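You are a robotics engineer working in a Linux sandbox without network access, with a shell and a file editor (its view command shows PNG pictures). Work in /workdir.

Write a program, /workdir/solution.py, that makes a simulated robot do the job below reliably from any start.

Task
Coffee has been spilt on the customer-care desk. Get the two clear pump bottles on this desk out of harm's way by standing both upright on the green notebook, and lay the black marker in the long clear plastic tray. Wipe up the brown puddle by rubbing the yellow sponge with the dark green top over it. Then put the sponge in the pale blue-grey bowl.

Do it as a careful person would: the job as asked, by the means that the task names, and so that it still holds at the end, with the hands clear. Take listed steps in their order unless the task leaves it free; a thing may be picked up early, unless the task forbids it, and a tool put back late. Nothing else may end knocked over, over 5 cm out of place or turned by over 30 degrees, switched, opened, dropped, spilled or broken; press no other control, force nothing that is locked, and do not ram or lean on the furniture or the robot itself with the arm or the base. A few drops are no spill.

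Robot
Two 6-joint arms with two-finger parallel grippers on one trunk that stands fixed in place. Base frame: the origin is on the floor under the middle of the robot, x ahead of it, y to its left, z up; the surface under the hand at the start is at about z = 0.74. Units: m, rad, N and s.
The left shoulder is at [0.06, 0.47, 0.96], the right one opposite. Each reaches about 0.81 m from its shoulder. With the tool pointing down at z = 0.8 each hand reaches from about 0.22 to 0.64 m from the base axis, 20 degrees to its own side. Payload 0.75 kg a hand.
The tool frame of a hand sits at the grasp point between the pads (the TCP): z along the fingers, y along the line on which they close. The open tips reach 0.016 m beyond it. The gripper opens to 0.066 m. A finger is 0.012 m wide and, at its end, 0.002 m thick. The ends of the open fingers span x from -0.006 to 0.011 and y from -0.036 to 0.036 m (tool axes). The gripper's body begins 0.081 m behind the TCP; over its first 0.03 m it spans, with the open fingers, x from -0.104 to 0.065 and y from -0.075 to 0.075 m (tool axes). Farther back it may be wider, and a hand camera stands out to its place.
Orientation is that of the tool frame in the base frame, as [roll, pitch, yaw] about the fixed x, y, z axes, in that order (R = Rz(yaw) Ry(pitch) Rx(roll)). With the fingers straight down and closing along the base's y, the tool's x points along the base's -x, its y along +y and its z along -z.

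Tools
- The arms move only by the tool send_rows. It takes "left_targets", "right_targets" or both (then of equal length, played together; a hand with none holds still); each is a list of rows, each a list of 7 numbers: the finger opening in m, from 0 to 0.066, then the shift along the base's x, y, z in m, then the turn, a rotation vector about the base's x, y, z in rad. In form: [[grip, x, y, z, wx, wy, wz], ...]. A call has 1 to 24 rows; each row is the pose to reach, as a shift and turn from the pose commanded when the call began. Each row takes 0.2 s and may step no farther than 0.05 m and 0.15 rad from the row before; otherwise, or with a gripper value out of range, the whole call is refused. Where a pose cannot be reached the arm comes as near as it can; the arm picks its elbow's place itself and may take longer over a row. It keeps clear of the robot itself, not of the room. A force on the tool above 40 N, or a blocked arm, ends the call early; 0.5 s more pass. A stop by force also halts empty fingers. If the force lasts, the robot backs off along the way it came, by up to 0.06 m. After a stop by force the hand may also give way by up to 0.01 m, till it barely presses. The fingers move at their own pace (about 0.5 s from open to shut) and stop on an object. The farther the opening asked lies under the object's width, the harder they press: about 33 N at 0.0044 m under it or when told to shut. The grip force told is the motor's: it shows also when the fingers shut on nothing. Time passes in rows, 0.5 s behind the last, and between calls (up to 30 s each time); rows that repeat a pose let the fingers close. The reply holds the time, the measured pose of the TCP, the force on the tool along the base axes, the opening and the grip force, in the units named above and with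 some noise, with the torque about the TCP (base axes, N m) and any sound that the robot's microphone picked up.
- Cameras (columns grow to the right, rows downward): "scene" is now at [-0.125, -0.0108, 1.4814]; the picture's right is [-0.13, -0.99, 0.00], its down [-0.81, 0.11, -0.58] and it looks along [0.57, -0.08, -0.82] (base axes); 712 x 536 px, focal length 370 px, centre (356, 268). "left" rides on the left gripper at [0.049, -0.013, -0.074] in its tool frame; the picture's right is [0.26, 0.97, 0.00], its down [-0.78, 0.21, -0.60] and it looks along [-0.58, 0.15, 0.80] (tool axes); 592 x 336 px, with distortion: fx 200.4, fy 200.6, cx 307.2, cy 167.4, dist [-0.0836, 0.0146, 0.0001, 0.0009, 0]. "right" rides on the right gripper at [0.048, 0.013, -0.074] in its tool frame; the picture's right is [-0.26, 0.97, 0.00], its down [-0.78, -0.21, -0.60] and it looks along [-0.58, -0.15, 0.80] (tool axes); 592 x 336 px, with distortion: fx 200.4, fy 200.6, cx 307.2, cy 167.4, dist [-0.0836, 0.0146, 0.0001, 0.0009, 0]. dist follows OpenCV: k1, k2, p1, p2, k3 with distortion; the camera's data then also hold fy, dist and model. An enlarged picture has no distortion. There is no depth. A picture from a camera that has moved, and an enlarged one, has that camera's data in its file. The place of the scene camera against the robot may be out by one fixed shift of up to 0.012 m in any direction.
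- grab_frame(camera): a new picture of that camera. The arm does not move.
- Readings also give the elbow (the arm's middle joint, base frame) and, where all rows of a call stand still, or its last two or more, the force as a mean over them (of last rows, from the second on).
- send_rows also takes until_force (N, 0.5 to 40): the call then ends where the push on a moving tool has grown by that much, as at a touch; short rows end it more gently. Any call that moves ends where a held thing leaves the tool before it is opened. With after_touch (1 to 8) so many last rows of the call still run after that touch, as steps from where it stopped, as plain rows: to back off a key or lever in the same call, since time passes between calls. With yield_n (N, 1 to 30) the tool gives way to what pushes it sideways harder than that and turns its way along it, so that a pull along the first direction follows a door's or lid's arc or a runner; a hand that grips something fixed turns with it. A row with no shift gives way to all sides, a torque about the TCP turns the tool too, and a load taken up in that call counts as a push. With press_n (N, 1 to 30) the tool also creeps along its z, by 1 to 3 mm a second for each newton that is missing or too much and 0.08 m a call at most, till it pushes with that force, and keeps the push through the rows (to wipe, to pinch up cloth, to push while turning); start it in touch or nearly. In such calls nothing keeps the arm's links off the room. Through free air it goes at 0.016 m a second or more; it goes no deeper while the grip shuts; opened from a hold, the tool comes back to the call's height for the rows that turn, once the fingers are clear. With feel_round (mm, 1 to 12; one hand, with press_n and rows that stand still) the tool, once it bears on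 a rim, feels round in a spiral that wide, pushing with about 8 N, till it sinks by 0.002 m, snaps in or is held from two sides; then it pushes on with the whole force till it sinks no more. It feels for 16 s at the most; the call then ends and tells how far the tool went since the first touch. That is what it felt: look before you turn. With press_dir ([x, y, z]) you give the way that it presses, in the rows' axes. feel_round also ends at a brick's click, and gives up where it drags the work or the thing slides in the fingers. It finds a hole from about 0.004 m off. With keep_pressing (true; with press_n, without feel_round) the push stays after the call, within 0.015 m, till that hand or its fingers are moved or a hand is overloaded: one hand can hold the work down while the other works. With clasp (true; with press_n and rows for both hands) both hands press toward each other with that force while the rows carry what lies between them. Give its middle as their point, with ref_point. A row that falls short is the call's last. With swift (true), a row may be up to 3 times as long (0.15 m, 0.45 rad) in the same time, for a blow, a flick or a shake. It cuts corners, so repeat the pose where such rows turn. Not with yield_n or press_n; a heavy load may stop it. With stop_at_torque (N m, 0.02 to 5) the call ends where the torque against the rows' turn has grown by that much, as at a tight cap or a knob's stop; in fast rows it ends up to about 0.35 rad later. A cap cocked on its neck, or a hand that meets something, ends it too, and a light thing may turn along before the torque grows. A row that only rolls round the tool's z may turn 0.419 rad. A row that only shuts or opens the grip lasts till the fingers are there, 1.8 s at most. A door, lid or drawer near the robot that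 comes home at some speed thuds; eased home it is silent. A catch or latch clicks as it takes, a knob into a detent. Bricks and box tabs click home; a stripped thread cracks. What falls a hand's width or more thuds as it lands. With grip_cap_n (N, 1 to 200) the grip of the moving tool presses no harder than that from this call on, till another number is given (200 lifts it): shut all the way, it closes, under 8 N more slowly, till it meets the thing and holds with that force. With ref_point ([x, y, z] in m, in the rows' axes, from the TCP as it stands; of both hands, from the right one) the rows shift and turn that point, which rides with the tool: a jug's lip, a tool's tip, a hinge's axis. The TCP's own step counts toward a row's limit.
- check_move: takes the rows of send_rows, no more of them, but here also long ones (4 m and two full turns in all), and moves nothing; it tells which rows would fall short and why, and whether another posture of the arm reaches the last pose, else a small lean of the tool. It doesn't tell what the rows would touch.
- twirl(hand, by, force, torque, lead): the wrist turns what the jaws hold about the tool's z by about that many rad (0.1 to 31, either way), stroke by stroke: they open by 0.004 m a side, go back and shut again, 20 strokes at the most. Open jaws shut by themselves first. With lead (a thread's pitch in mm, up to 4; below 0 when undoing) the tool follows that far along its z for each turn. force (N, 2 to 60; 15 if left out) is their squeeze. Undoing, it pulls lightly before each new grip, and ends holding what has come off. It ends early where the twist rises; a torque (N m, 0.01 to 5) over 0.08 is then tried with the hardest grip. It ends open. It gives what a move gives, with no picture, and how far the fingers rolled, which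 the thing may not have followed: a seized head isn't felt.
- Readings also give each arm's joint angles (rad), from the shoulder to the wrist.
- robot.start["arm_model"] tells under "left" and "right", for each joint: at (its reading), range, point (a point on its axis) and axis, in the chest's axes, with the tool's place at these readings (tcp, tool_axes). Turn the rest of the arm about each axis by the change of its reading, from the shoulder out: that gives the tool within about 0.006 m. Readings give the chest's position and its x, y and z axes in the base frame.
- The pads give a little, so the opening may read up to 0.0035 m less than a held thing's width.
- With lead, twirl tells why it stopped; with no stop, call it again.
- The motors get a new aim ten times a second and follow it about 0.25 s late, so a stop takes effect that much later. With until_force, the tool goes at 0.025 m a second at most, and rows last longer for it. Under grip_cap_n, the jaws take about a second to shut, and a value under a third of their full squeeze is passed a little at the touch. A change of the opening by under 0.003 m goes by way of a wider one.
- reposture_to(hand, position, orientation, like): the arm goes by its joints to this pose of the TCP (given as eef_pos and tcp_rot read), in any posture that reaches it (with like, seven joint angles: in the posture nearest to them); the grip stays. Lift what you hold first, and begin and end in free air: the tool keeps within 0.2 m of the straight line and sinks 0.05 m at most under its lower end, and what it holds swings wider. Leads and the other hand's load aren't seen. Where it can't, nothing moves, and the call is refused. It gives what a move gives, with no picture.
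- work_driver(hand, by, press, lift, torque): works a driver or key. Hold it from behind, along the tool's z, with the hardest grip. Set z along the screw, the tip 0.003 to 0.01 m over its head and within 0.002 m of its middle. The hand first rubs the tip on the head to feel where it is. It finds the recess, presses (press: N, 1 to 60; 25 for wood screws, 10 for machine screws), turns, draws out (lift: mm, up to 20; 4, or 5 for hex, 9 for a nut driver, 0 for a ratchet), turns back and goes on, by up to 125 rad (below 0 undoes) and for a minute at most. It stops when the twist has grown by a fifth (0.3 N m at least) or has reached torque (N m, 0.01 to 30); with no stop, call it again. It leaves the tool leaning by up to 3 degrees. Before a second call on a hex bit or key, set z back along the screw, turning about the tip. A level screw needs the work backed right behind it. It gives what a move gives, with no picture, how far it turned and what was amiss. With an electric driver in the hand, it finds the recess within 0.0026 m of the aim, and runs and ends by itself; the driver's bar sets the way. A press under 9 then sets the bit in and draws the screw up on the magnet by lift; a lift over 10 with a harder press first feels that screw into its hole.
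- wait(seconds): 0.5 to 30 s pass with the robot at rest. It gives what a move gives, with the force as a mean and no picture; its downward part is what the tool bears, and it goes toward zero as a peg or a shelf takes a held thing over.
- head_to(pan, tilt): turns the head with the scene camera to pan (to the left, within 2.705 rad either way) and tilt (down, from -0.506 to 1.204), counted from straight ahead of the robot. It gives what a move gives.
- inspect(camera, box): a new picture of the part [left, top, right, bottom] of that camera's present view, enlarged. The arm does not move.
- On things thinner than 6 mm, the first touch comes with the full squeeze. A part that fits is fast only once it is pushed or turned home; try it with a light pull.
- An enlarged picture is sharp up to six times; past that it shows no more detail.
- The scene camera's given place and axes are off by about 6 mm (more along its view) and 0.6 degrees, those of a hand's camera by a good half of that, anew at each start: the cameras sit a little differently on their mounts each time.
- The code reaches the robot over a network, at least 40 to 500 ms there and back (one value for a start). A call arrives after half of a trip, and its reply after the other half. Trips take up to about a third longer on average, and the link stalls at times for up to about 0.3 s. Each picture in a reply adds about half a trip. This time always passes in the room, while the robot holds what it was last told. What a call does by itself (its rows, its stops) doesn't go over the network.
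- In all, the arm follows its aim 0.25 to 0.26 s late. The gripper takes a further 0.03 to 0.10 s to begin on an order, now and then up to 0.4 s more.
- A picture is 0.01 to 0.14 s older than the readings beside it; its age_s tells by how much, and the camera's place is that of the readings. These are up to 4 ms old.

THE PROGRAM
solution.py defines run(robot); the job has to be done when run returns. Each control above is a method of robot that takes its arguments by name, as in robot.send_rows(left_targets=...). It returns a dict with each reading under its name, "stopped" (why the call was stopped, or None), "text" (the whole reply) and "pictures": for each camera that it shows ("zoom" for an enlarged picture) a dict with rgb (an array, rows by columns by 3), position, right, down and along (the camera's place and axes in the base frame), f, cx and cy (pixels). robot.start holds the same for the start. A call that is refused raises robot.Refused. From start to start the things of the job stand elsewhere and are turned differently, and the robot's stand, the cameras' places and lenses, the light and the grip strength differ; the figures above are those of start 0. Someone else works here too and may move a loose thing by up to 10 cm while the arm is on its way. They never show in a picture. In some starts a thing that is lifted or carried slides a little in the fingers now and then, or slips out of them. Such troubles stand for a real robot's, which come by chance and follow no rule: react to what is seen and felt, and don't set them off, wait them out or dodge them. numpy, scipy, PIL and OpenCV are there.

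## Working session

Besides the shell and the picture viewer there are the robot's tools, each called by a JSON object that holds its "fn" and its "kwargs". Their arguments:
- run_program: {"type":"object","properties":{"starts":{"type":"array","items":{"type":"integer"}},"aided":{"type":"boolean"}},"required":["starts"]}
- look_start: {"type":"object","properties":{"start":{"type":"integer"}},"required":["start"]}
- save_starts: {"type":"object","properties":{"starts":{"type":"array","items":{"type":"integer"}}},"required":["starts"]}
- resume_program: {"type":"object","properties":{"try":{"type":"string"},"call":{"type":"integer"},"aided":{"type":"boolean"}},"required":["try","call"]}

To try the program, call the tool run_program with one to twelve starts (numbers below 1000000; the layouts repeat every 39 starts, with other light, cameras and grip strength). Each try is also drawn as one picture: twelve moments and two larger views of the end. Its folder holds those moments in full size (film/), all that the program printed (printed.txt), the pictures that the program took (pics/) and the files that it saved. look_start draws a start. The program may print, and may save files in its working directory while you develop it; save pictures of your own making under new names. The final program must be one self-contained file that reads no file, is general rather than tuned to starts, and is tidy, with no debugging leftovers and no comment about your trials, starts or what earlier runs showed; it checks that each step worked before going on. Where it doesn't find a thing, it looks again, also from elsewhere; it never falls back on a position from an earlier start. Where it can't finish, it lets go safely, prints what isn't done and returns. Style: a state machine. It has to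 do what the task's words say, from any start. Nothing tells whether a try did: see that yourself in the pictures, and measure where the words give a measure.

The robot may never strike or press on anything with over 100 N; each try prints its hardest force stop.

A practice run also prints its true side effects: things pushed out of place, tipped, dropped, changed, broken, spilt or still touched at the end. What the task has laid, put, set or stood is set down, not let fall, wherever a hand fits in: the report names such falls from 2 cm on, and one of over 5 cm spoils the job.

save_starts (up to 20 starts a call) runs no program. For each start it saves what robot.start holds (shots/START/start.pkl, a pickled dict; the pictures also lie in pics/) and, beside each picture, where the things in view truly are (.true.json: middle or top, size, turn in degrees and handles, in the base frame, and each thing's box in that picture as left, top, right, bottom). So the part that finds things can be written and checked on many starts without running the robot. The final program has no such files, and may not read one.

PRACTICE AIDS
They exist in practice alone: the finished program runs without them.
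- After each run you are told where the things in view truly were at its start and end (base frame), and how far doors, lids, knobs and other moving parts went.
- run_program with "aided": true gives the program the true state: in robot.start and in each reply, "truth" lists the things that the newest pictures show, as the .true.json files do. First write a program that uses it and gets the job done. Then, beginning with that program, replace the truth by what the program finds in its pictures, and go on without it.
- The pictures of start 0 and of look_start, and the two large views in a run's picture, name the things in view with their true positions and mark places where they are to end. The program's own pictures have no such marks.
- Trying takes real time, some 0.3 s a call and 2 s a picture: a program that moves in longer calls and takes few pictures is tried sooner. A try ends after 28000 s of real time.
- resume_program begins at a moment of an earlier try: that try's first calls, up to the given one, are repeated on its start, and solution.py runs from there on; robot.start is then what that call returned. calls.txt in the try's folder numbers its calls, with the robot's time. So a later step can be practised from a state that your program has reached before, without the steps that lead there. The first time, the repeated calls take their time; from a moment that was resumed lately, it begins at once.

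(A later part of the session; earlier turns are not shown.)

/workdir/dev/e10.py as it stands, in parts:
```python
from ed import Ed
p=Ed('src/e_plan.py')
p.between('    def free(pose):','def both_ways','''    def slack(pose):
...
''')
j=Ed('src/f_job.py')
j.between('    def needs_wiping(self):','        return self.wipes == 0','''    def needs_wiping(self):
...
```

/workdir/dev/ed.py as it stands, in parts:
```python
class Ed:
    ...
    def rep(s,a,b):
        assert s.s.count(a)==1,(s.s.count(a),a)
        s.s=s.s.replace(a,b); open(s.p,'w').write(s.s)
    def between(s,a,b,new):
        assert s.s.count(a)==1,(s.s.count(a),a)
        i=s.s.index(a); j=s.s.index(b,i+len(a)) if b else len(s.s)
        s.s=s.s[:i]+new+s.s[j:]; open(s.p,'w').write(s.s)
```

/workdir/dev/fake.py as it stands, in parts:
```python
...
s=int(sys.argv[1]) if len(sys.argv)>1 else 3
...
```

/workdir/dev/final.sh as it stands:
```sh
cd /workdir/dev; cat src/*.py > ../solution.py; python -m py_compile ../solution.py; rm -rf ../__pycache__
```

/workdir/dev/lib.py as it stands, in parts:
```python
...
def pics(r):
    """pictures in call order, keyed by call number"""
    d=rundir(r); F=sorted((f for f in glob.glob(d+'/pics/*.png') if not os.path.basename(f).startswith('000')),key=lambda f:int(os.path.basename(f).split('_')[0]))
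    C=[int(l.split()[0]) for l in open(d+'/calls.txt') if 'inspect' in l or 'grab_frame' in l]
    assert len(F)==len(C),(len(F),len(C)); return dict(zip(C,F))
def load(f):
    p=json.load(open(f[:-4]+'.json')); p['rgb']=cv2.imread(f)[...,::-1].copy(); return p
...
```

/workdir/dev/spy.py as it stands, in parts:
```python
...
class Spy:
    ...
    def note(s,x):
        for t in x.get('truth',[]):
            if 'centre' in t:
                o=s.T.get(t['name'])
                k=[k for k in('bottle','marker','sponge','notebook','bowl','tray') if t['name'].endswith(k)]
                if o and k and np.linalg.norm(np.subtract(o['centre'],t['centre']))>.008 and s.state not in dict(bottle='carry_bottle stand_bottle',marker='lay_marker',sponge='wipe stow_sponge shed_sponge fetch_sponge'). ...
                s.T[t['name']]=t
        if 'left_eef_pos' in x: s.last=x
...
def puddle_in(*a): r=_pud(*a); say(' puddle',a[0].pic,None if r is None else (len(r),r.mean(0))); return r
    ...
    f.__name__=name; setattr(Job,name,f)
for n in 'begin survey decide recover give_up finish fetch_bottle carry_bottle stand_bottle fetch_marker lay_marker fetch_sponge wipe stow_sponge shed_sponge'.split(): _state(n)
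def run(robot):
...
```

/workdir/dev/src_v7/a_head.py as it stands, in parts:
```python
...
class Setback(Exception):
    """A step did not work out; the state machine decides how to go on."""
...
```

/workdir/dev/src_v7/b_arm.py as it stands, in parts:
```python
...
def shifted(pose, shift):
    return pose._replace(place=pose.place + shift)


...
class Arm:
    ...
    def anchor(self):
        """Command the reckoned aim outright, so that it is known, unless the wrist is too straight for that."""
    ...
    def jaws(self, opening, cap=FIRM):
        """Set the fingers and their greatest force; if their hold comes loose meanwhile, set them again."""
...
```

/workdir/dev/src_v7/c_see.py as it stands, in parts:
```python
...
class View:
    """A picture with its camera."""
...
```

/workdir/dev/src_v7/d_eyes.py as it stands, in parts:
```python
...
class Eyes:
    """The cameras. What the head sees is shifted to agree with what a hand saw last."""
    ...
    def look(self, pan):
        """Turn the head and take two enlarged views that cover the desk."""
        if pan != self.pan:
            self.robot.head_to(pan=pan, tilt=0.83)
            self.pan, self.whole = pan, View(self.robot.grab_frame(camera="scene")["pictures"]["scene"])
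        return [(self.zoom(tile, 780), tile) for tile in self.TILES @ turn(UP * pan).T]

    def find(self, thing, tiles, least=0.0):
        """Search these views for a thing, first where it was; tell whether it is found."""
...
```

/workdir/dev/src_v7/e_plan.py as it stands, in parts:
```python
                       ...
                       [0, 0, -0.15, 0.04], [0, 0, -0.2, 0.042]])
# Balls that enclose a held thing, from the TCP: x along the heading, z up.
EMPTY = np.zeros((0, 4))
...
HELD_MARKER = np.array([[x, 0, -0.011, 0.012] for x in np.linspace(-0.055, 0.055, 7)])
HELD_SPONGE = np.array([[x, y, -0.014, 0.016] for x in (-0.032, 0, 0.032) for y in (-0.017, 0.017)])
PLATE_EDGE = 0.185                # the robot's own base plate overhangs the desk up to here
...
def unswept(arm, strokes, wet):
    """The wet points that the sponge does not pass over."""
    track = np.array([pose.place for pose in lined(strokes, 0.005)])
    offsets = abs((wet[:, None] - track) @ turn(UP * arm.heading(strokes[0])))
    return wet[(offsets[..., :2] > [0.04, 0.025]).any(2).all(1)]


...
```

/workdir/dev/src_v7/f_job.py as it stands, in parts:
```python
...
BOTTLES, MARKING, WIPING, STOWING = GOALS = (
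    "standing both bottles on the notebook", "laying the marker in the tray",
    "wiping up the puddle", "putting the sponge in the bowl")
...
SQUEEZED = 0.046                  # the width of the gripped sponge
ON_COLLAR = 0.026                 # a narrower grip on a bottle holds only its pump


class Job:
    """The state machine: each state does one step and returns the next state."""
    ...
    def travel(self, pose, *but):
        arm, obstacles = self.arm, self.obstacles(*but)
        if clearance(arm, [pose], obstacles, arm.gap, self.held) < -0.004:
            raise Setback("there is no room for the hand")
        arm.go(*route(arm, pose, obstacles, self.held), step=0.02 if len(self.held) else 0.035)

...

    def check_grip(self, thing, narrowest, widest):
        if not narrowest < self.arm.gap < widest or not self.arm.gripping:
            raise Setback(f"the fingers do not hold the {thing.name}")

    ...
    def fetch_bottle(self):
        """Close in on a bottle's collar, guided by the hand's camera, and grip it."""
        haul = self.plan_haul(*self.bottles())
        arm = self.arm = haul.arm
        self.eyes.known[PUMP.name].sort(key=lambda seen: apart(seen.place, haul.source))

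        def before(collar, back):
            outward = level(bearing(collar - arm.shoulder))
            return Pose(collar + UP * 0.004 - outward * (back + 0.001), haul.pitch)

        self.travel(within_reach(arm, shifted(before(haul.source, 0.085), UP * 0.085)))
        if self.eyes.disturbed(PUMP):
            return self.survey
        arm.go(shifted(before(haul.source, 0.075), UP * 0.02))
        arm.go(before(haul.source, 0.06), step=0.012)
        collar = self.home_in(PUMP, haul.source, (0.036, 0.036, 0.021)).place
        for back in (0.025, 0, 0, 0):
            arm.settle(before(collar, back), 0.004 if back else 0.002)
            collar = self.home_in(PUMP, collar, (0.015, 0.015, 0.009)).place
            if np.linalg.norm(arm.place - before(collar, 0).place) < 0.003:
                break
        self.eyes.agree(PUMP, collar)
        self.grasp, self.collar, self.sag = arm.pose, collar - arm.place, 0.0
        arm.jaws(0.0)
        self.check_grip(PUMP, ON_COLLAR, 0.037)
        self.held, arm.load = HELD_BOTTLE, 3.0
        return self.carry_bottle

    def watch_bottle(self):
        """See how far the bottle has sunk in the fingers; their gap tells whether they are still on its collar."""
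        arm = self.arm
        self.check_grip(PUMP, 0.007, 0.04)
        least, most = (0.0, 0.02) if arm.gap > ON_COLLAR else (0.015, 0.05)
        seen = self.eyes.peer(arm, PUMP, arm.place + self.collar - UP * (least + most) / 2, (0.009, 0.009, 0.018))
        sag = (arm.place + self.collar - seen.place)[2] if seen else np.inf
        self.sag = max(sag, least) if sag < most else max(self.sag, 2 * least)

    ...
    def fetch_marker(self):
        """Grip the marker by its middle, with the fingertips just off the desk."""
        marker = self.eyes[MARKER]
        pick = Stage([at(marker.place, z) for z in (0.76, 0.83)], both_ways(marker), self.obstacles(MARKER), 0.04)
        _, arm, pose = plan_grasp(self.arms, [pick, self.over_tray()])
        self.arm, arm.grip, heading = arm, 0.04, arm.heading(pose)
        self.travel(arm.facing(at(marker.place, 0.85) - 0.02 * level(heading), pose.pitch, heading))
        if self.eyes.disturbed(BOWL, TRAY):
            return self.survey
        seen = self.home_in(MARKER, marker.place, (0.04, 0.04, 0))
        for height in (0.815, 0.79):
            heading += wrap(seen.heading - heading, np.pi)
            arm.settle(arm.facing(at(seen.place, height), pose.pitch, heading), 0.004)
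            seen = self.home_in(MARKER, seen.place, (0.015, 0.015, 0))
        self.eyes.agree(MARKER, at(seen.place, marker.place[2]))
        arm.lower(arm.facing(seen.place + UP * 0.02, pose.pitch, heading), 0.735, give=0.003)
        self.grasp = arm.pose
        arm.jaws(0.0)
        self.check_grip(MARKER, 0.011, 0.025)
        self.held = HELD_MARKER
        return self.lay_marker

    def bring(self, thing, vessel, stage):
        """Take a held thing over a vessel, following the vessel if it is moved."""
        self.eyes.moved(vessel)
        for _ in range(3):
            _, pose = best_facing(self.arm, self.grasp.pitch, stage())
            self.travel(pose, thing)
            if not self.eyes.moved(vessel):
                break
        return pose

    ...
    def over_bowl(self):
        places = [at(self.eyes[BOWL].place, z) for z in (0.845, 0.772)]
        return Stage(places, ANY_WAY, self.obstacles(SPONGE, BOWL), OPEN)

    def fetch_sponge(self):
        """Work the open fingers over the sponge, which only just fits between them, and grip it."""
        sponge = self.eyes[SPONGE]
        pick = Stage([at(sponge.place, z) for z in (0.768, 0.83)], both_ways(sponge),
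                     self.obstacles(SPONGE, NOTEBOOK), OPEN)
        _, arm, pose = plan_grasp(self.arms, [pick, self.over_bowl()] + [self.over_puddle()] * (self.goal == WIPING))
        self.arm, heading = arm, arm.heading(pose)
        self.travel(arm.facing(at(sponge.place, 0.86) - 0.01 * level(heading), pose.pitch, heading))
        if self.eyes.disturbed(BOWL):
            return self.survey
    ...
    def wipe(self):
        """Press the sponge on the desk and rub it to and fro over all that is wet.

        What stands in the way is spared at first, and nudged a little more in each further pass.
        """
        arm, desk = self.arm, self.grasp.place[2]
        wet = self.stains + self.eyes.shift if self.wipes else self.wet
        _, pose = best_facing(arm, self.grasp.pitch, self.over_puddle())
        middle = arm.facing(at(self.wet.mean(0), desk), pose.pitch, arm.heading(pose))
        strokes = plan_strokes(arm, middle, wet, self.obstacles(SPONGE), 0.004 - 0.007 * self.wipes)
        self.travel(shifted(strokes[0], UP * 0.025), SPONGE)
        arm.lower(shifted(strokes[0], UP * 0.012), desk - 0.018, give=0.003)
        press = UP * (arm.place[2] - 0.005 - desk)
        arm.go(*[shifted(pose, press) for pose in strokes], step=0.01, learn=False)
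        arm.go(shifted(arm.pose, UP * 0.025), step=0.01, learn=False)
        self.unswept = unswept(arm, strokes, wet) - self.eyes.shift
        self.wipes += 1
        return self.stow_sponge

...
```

View /workdir/dev/a.png

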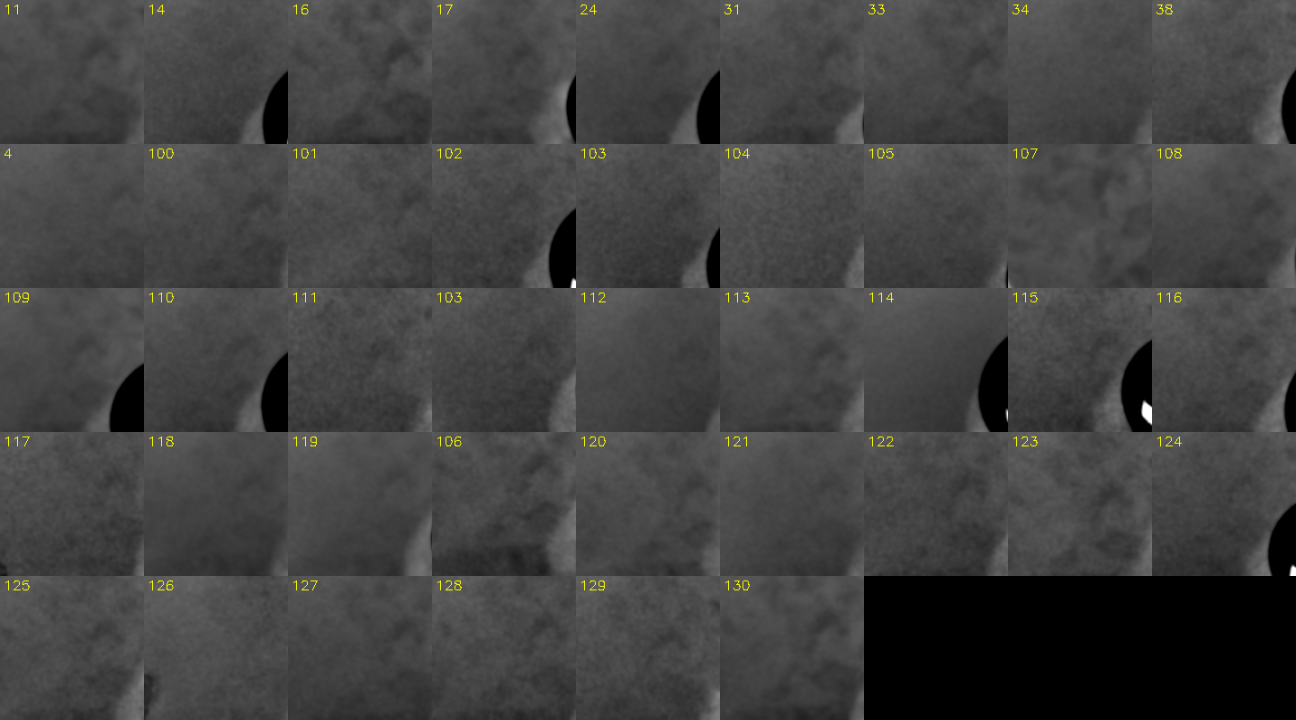

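```bash
cd /workdir/dev && cat > e1.py <<'EOF'
from ed import Ed
e=Ed('src/f_job.py')
e.rep("holds only its pump\n","holds only its pump\nSOUND_GRIPS = {PUMP.name: (0.007, 0.04), MARKER.name: (0.011, 0.025), SPONGE.name: (0.03, 0.064)}\n")
e.between("    def check_grip(self","            raise Setback(f\"the fingers do not hold",'''    def check_grip(self, thing, gaps=None):
        narrowest, widest = gaps or SOUND_GRIPS[thing.name]
        if not narrowest < self.arm.gap < widest or not self.arm.gripping:
''')
e.rep('do not hold the {thing.name}"','do not hold the {thing.name} well"')
e.rep("self.check_grip(PUMP, ON_COLLAR, 0.037)","self.check_grip(PUMP, (ON_COLLAR, 0.037))")
e.rep("self.check_grip(PUMP, 0.007, 0.04)","self.check_grip(PUMP)")
e.rep("""        self.check_grip(MARKER, 0.011, 0.025)
        self.held""","""        self.check_grip(MARKER)
        self.held""")
e.rep("""        self.check_grip(MARKER, 0.011, 0.025)
""","")
e.rep("""            self.travel(pose, thing)
""","""            self.travel(pose, thing)
            self.check_grip(thing)
""")
e.rep('"""Work the open fingers over the sponge, which only just fits between them, and grip it."""','"""Work the open fingers over the sponge, which only just fits between them."""')
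e.rep("""        self.grasp = arm.pose
        self.held = HELD_SPONGE
        arm.jaws(0.0, GENTLE)
        self.check_grip(SPONGE, 0.025, 0.064)
        arm.go(shifted(arm.pose, UP * 0.025), step=0.01)
""","""        return self.lift_sponge

    def lift_sponge(self):
        \"\"\"Grip the sponge and raise it; if the fingers go on closing, they have only its edge.\"\"\"
        arm = self.arm
        self.grasp, self.held = arm.pose, HELD_SPONGE
        arm.jaws(0.0, GENTLE)
        self.check_grip(SPONGE)
        arm.go(shifted(arm.pose, UP * 0.025), step=0.01)
        self.check_grip(SPONGE)
""")
e.rep("""        press = UP""","""        self.check_grip(SPONGE)
        press = UP""")
e.rep("""        self.unswept = unswept(""","""        self.check_grip(SPONGE)
        self.unswept = unswept(""")
e.rep("(0.845, 0.772)","(0.86, 0.772)")
e=Ed('src/e_plan.py')
e.rep("[x, y, -0.014, 0.016]","[x, y, -0.03, 0.016]")
e.rep("# Balls that enclose a held thing, from the TCP: x along the heading, z up.","# Balls that enclose a held thing as low as it may hang, from the TCP: x along the heading, z up.")
e=Ed('spy.py')
e.rep("fetch_sponge wipe stow","fetch_sponge lift_sponge wipe stow")
e.rep("shed_sponge fetch_sponge'","shed_sponge fetch_sponge lift_sponge'")
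EOF
python e1.py; python fake.py 3 | tail -3; cat > probe13.py <<'EOF'
def _b(s):
    s.arm=s.arms[1]; s.goal=WIPING
    tiles=s.eyes.look(0.0)
    for t in THINGS: s.eyes.find(t,tiles)
    s.puddle=PUD
    s.arm.anchor()
    return s.lift_sponge
Job.begin=_b
EOF
python - <<'EOF'
from lib import *
P=pics('041_start1002')
best=max((w for w in (puddle_in(View(load(P[n])),t,0.3) for n,t in zip((142,143),Eyes.TILES)) if w is not None),key=len)
print(len(best),best.mean(0))
open('pud.py','w').write('PUD=np.array(%s)\n'%np.round(best,3).tolist())
EOF
cat src/*.py spy.py pud.py probe13.py > ../solution.py
```

```text
1039 [ 0.492 -0.034  0.74 ]Traceback (most recent call last):
  File "/workdir/dev/fake.py", line 8, in <module>
    G={}; exec(compile(open('/workdir/solution.py').read(),'solution.py','exec'),G); globals().update({k:G[k] for k in 'Sighting turn UP at apart bearing'.split()})
                                                                                                         ~^^^
KeyError: 'Sighting'
```

{"fn": "resume_program", "kwargs": {"try": "041_start1002", "call": 156, "aided": true}}

```text
start 1002: the program ran to its end; ended at 526 s after 72 calls; force stops 0; side effects: none; picture: runs/045_start1002/film.png
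truly, at the start (base frame, m): front sanitizer bottle middle [0.564, 0.069, 0.835], turned 179.0 degrees; notebook middle [0.353, 0.266, 0.746], turned 177.0 degrees; back sanitizer bottle middle [0.61, -0.05, 0.831], turned 81.0 degrees; marker middle [0.53, -0.233, 0.749], turned -180.0 degrees; acrylic pen tray top [0.452, -0.33, 0.743], turned 180.0 degrees; sponge middle [0.339, 0.007, 0.756]; plastic bowl middle [0.384, -0.172, 0.768], turned 105.0 degrees; front sanitizer bottle pump middle [0.567, 0.072, 0.95], slid to -0.0 (shut 0.0, open 0.013); back sanitizer bottle pump middle [0.61, -0.046, 0.942], slid to -0.0 (shut 0.0, open 0.013); acrylic pen tray middle [0.452, -0.33, 0.764], turned 180.0 degrees; marker cap middle [0.529, -0.281, 0.75], turned -180.0 degrees; extension card middle [0.61, 0.26, 0.74], turned -94.0 degrees; control key middle [0.641, -0.334, 0.754], slid to 0.0 (shut 0.0, open 0.003); caps key middle [0.666, -0.306, 0.756], slid to 0.0 (shut 0.0, open 0.003); shift key middle [0.659, -0.324, 0.755], slid to 0.0 (shut 0.0, open 0.003); tab key middle [0.675, -0.289, 0.757], slid to 0.0 (shut 0.0, open 0.003)
truly, at the end (base frame, m): front sanitizer bottle middle [0.356, 0.31, 0.848], turned -171.0 degrees; notebook middle [0.353, 0.266, 0.746], turned 177.0 degrees; back sanitizer bottle middle [0.334, 0.223, 0.844], turned 112.0 degrees; marker middle [0.466, -0.339, 0.753], turned 91.0 degrees; acrylic pen tray top [0.452, -0.337, 0.743], turned -178.0 degrees; sponge middle [0.413, -0.193, 0.761]; plastic bowl middle [0.412, -0.194, 0.768], turned 101.0 degrees; front sanitizer bottle pump middle [0.359, 0.313, 0.963], slid to -0.0 (shut 0.0, open 0.013); back sanitizer bottle pump middle [0.332, 0.227, 0.955], slid to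 -0.0 (shut 0.0, open 0.013); marker cap middle [0.418, -0.34, 0.754], turned 91.0 degrees; acrylic pen tray middle [0.452, -0.337, 0.764], turned -178.0 degrees
truly, parts that move: front sanitizer bottle pump slides from 0 (shut) to 13 (open) mm: -0 at the start, -0 to -0 on the way, -0 at the end; back sanitizer bottle pump slides from 0 (shut) to 13 (open) mm: -0 at the start, -0 to -0 on the way, -0 at the end; control key slides from 0 (shut) to 3 (open) mm: 0 at the start, 0 to 0 on the way, 0 at the end; caps key slides from 0 (shut) to 3 (open) mm: 0 at the start, 0 to 0 on the way, 0 at the end; shift key slides from 0 (shut) to 3 (open) mm: 0 at the start, 0 to 0 on the way, 0 at the end; tab key slides from 0 (shut) to 3 (open) mm: 0 at the start, 0 to 0 on the way, 0 at the end; escape key slides from 0 (shut) to 3 (open) mm: 0 at the start, 0 to 0 on the way, 0 at the end; tick key slides from 0 (shut) to 3 (open) mm: 0 at the start, 0 to 0 on the way, 0 at the end
Setback in wipe: the fingers do not hold the sponge well
The job is done.
```

```bash
cd /workdir/runs/045_start1002; grep -v ' find ' out.txt | sed -E 's/err .*gap/gap/' | cut -c1-110 | head -90
```

```text
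5 STATE lift_sponge t=334 cpu 14
6  jaws 0.0 gap 0.0444 4.8
7   go r [ 0.3473 -0.0053  0.7996] p69 s-25 n1 gap 0.0359 4.6
7 STATE wipe t=340 cpu 14
8   go r [ 0.5433 -0.0388  0.7989] p69 s3 n3 gap 0.0166 3.6
9   go r [ 0.5433 -0.0388  0.7809] p69 s3 n1 gap 0.0118 6.1
10   go r [ 0.5433 -0.0388  0.7759] p69 s3 n1 gap 0.0107 6.9
11   go r [ 0.5433 -0.0388  0.7709] p69 s3 n1 gap 0.0107 7.0
12   go r [ 0.5434 -0.0352  0.7777] p69 s3 n1 gap 0.0107 6.6
12  lower True [ 0.5434 -0.0344  0.7782]
12 SETBACK Setback('the fingers do not hold the sponge well')
12 STATE recover t=353 cpu 14
14   go r [ 0.5435 -0.0343  0.7736] p69 s3 n1 gap 0.0107 7.0
15   go r [ 0.5435 -0.0343  0.7686] p69 s3 n1 gap 0.0107 7.2
16   go r [ 0.5435 -0.0343  0.7636] p69 s3 n1 gap 0.0107 7.4
17   go r [ 0.5435 -0.0343  0.7619] p69 s3 n1 gap 0.0107 7.2
18   go r [ 0.5451 -0.0298  0.7742] p68 s4 n1 gap 0.0107 7.4
18  lower True [ 0.5461 -0.029   0.7755]
18 STATE shed_sponge t=365 cpu 14
19  jaws 0.066 gap 0.0651 0.1
22   go r [ 0.5329 -0.0423  0.8205] p67 s4 n8 gap 0.0655 0.0
23  see 023:right sponge 0.80 [ 0.5797 -0.0547  0.7676] h41 tilt1.3 [ 1. -2. 12.]
24   go r [ 0.5329 -0.0423  0.8555] p67 s4 n1 gap 0.0655 0.2
24 STATE survey t=386 cpu 15
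25   go r [ 0.33 -0.52  1.08] p90 s0 n3 gap 0.0655 0.0
27 STATE decide t=391 cpu 29
27 STATE fetch_sponge t=391 cpu 29
28   go r [ 0.5786 -0.0618  0.86  ] p60 s3 n3 gap 0.0655 0.1
29  moved bowl 0.0 0.69 [ 0.4147 -0.1923  0.796 ] h-19 tilt0.0 [ 7. -2. 28.]
30  see 030:right sponge 0.56 [ 0.5777 -0.0544  0.7665] h41 tilt0.3 [-1. -1. 11.]
31   go r [ 0.5777 -0.0544  0.8115] p60 s3 n1 gap 0.0655 0.1
32  see 032:right sponge 0.62 [ 0.5787 -0.0532  0.7681] h41 tilt0.7 [-0. -0. 12.]
33   go r [ 0.5787 -0.0532  0.7981] p60 s3 n1 gap 0.0655 0.1
34  see 034:right sponge 0.64 [ 0.5793 -0.0526  0.7679] h41 tilt1.2 [ 0.  0. 12.]
34  shift [-0.0068  0.0026  0.    ]
35   go r [ 0.5658 -0.0454  0.8129] p60 s1 n1 gap 0.0655 0.0
36   go r [ 0.5757 -0.0567  0.7919] p60 s2 n2 gap 0.0655 0.0
37  see 037:right sponge 0.75 [ 0.5864 -0.0586  0.7707] h42 tilt0.7 [ 2. -1. 15.]
39   go r [ 0.5831 -0.0652  0.7695] p60 s3 n2 gap 0.0655 0.1
39 STATE lift_sponge t=433 cpu 30
40  jaws 0.0 gap 0.0466 5.3
41   go r [ 0.5845 -0.0647  0.7954] p60 s3 n1 gap 0.0407 5.1
41 STATE wipe t=438 cpu 30
42   go r [ 0.5187 -0.0555  0.7958] p60 s-27 n3 gap 0.037 5.7
43   go r [ 0.5187 -0.0555  0.7778] p60 s-27 n1 gap 0.037 6.0
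44   go r [ 0.5187 -0.0555  0.7728] p60 s-27 n1 gap 0.0374 6.3
45   go r [ 0.5187 -0.0555  0.7678] p60 s-27 n1 gap 0.0374 6.9
46   go r [ 0.5192 -0.0538  0.774 ] p60 s-27 n1 gap 0.0374 6.3
46  lower True [ 0.5192 -0.0537  0.7745]
49   go r [ 0.4552 -0.006   0.7695] p60 s-35 n11 gap 0.0374 6.2
50   go r [ 0.4585 -0.0056  0.8005] p59 s-35 n1 gap 0.037 6.0
50  unswept 0 1039
50 STATE stow_sponge t=468 cpu 30
51  moved bowl 0.0 0.29 [ 0.4078 -0.1897  0.796 ] h-19 tilt0.0 [-0.  0. 28.]
53   go r [ 0.4078 -0.1897  0.86  ] p60 s36 n3 gap 0.0366 6.9
54  moved bowl 0.0 0.30 [ 0.4078 -0.1897  0.796 ] h-19 tilt0.0 [-0.  0. 28.]
55  stains 055:zoom 0
56   go r [ 0.4078 -0.1897  0.7858] p60 s36 n1 gap 0.0366 6.1
57   go r [ 0.4078 -0.1897  0.7808] p60 s36 n1 gap 0.0366 6.0
58   go r [ 0.4078 -0.1897  0.7758] p60 s36 n1 gap 0.037 6.2
59   go r [ 0.4078 -0.1897  0.7708] p60 s36 n1 gap 0.037 7.2
60   go r [ 0.4078 -0.1897  0.7658] p60 s36 n1 gap 0.0374 7.8
61   go r [ 0.4078 -0.1897  0.7608] p60 s36 n1 gap 0.0377 8.2
62   go r [ 0.4122 -0.1873  0.7699] p59 s36 n1 gap 0.0377 8.1
62  lower True [ 0.413  -0.1863  0.7717]
62 STATE shed_sponge t=494 cpu 31
63  jaws 0.066 gap 0.0659 0.1
66   go r [ 0.4057 -0.2125  0.8167] p59 s36 n8 gap 0.0659 0.1
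67  see 067:right sponge 0.84 [ 0.4116 -0.1871  0.7738] h74 tilt1.3 [-1.  6. 13.]
68   go r [ 0.4057 -0.2125  0.8517] p59 s36 n1 gap 0.0659 0.0
68 STATE survey t=515 cpu 31
69   go r [ 0.33 -0.52  1.08] p90 s0 n3 gap 0.0659 0.1
71 STATE decide t=520 cpu 36
72  stains 072:zoom 0
72 STATE finish t=520 cpu 36
72 WALL 12:46:44 cpu 36 /head 1:3s /insp 2:7s /repo 1:46s lift_sponge/send 4:43s wipe/send 14:162s recover/rep
```

```bash
cd /workdir/dev && cat > e1.py <<'EOF'
from ed import Ed
e=Ed('src/f_job.py')
e.rep("""        arm.go(shifted(arm.pose, UP * 0.025), step=0.01)
        self.check_grip(SPONGE)
""","""        arm.go(shifted(arm.pose, UP * 0.025), step=0.01)
        gap = OPEN
        while arm.gap < gap - 0.001:
            gap = arm.gap
            arm.jaws(0.0, GENTLE)
            self.check_grip(SPONGE)
""")
e.rep("SPONGE.name: (0.03, 0.064)","SPONGE.name: (0.027, 0.064)")
EOF
python e1.py; sh final.sh; python fake.py 3 | tail -3
```

```text
The job is done.
ok 226 moves 581 s
```

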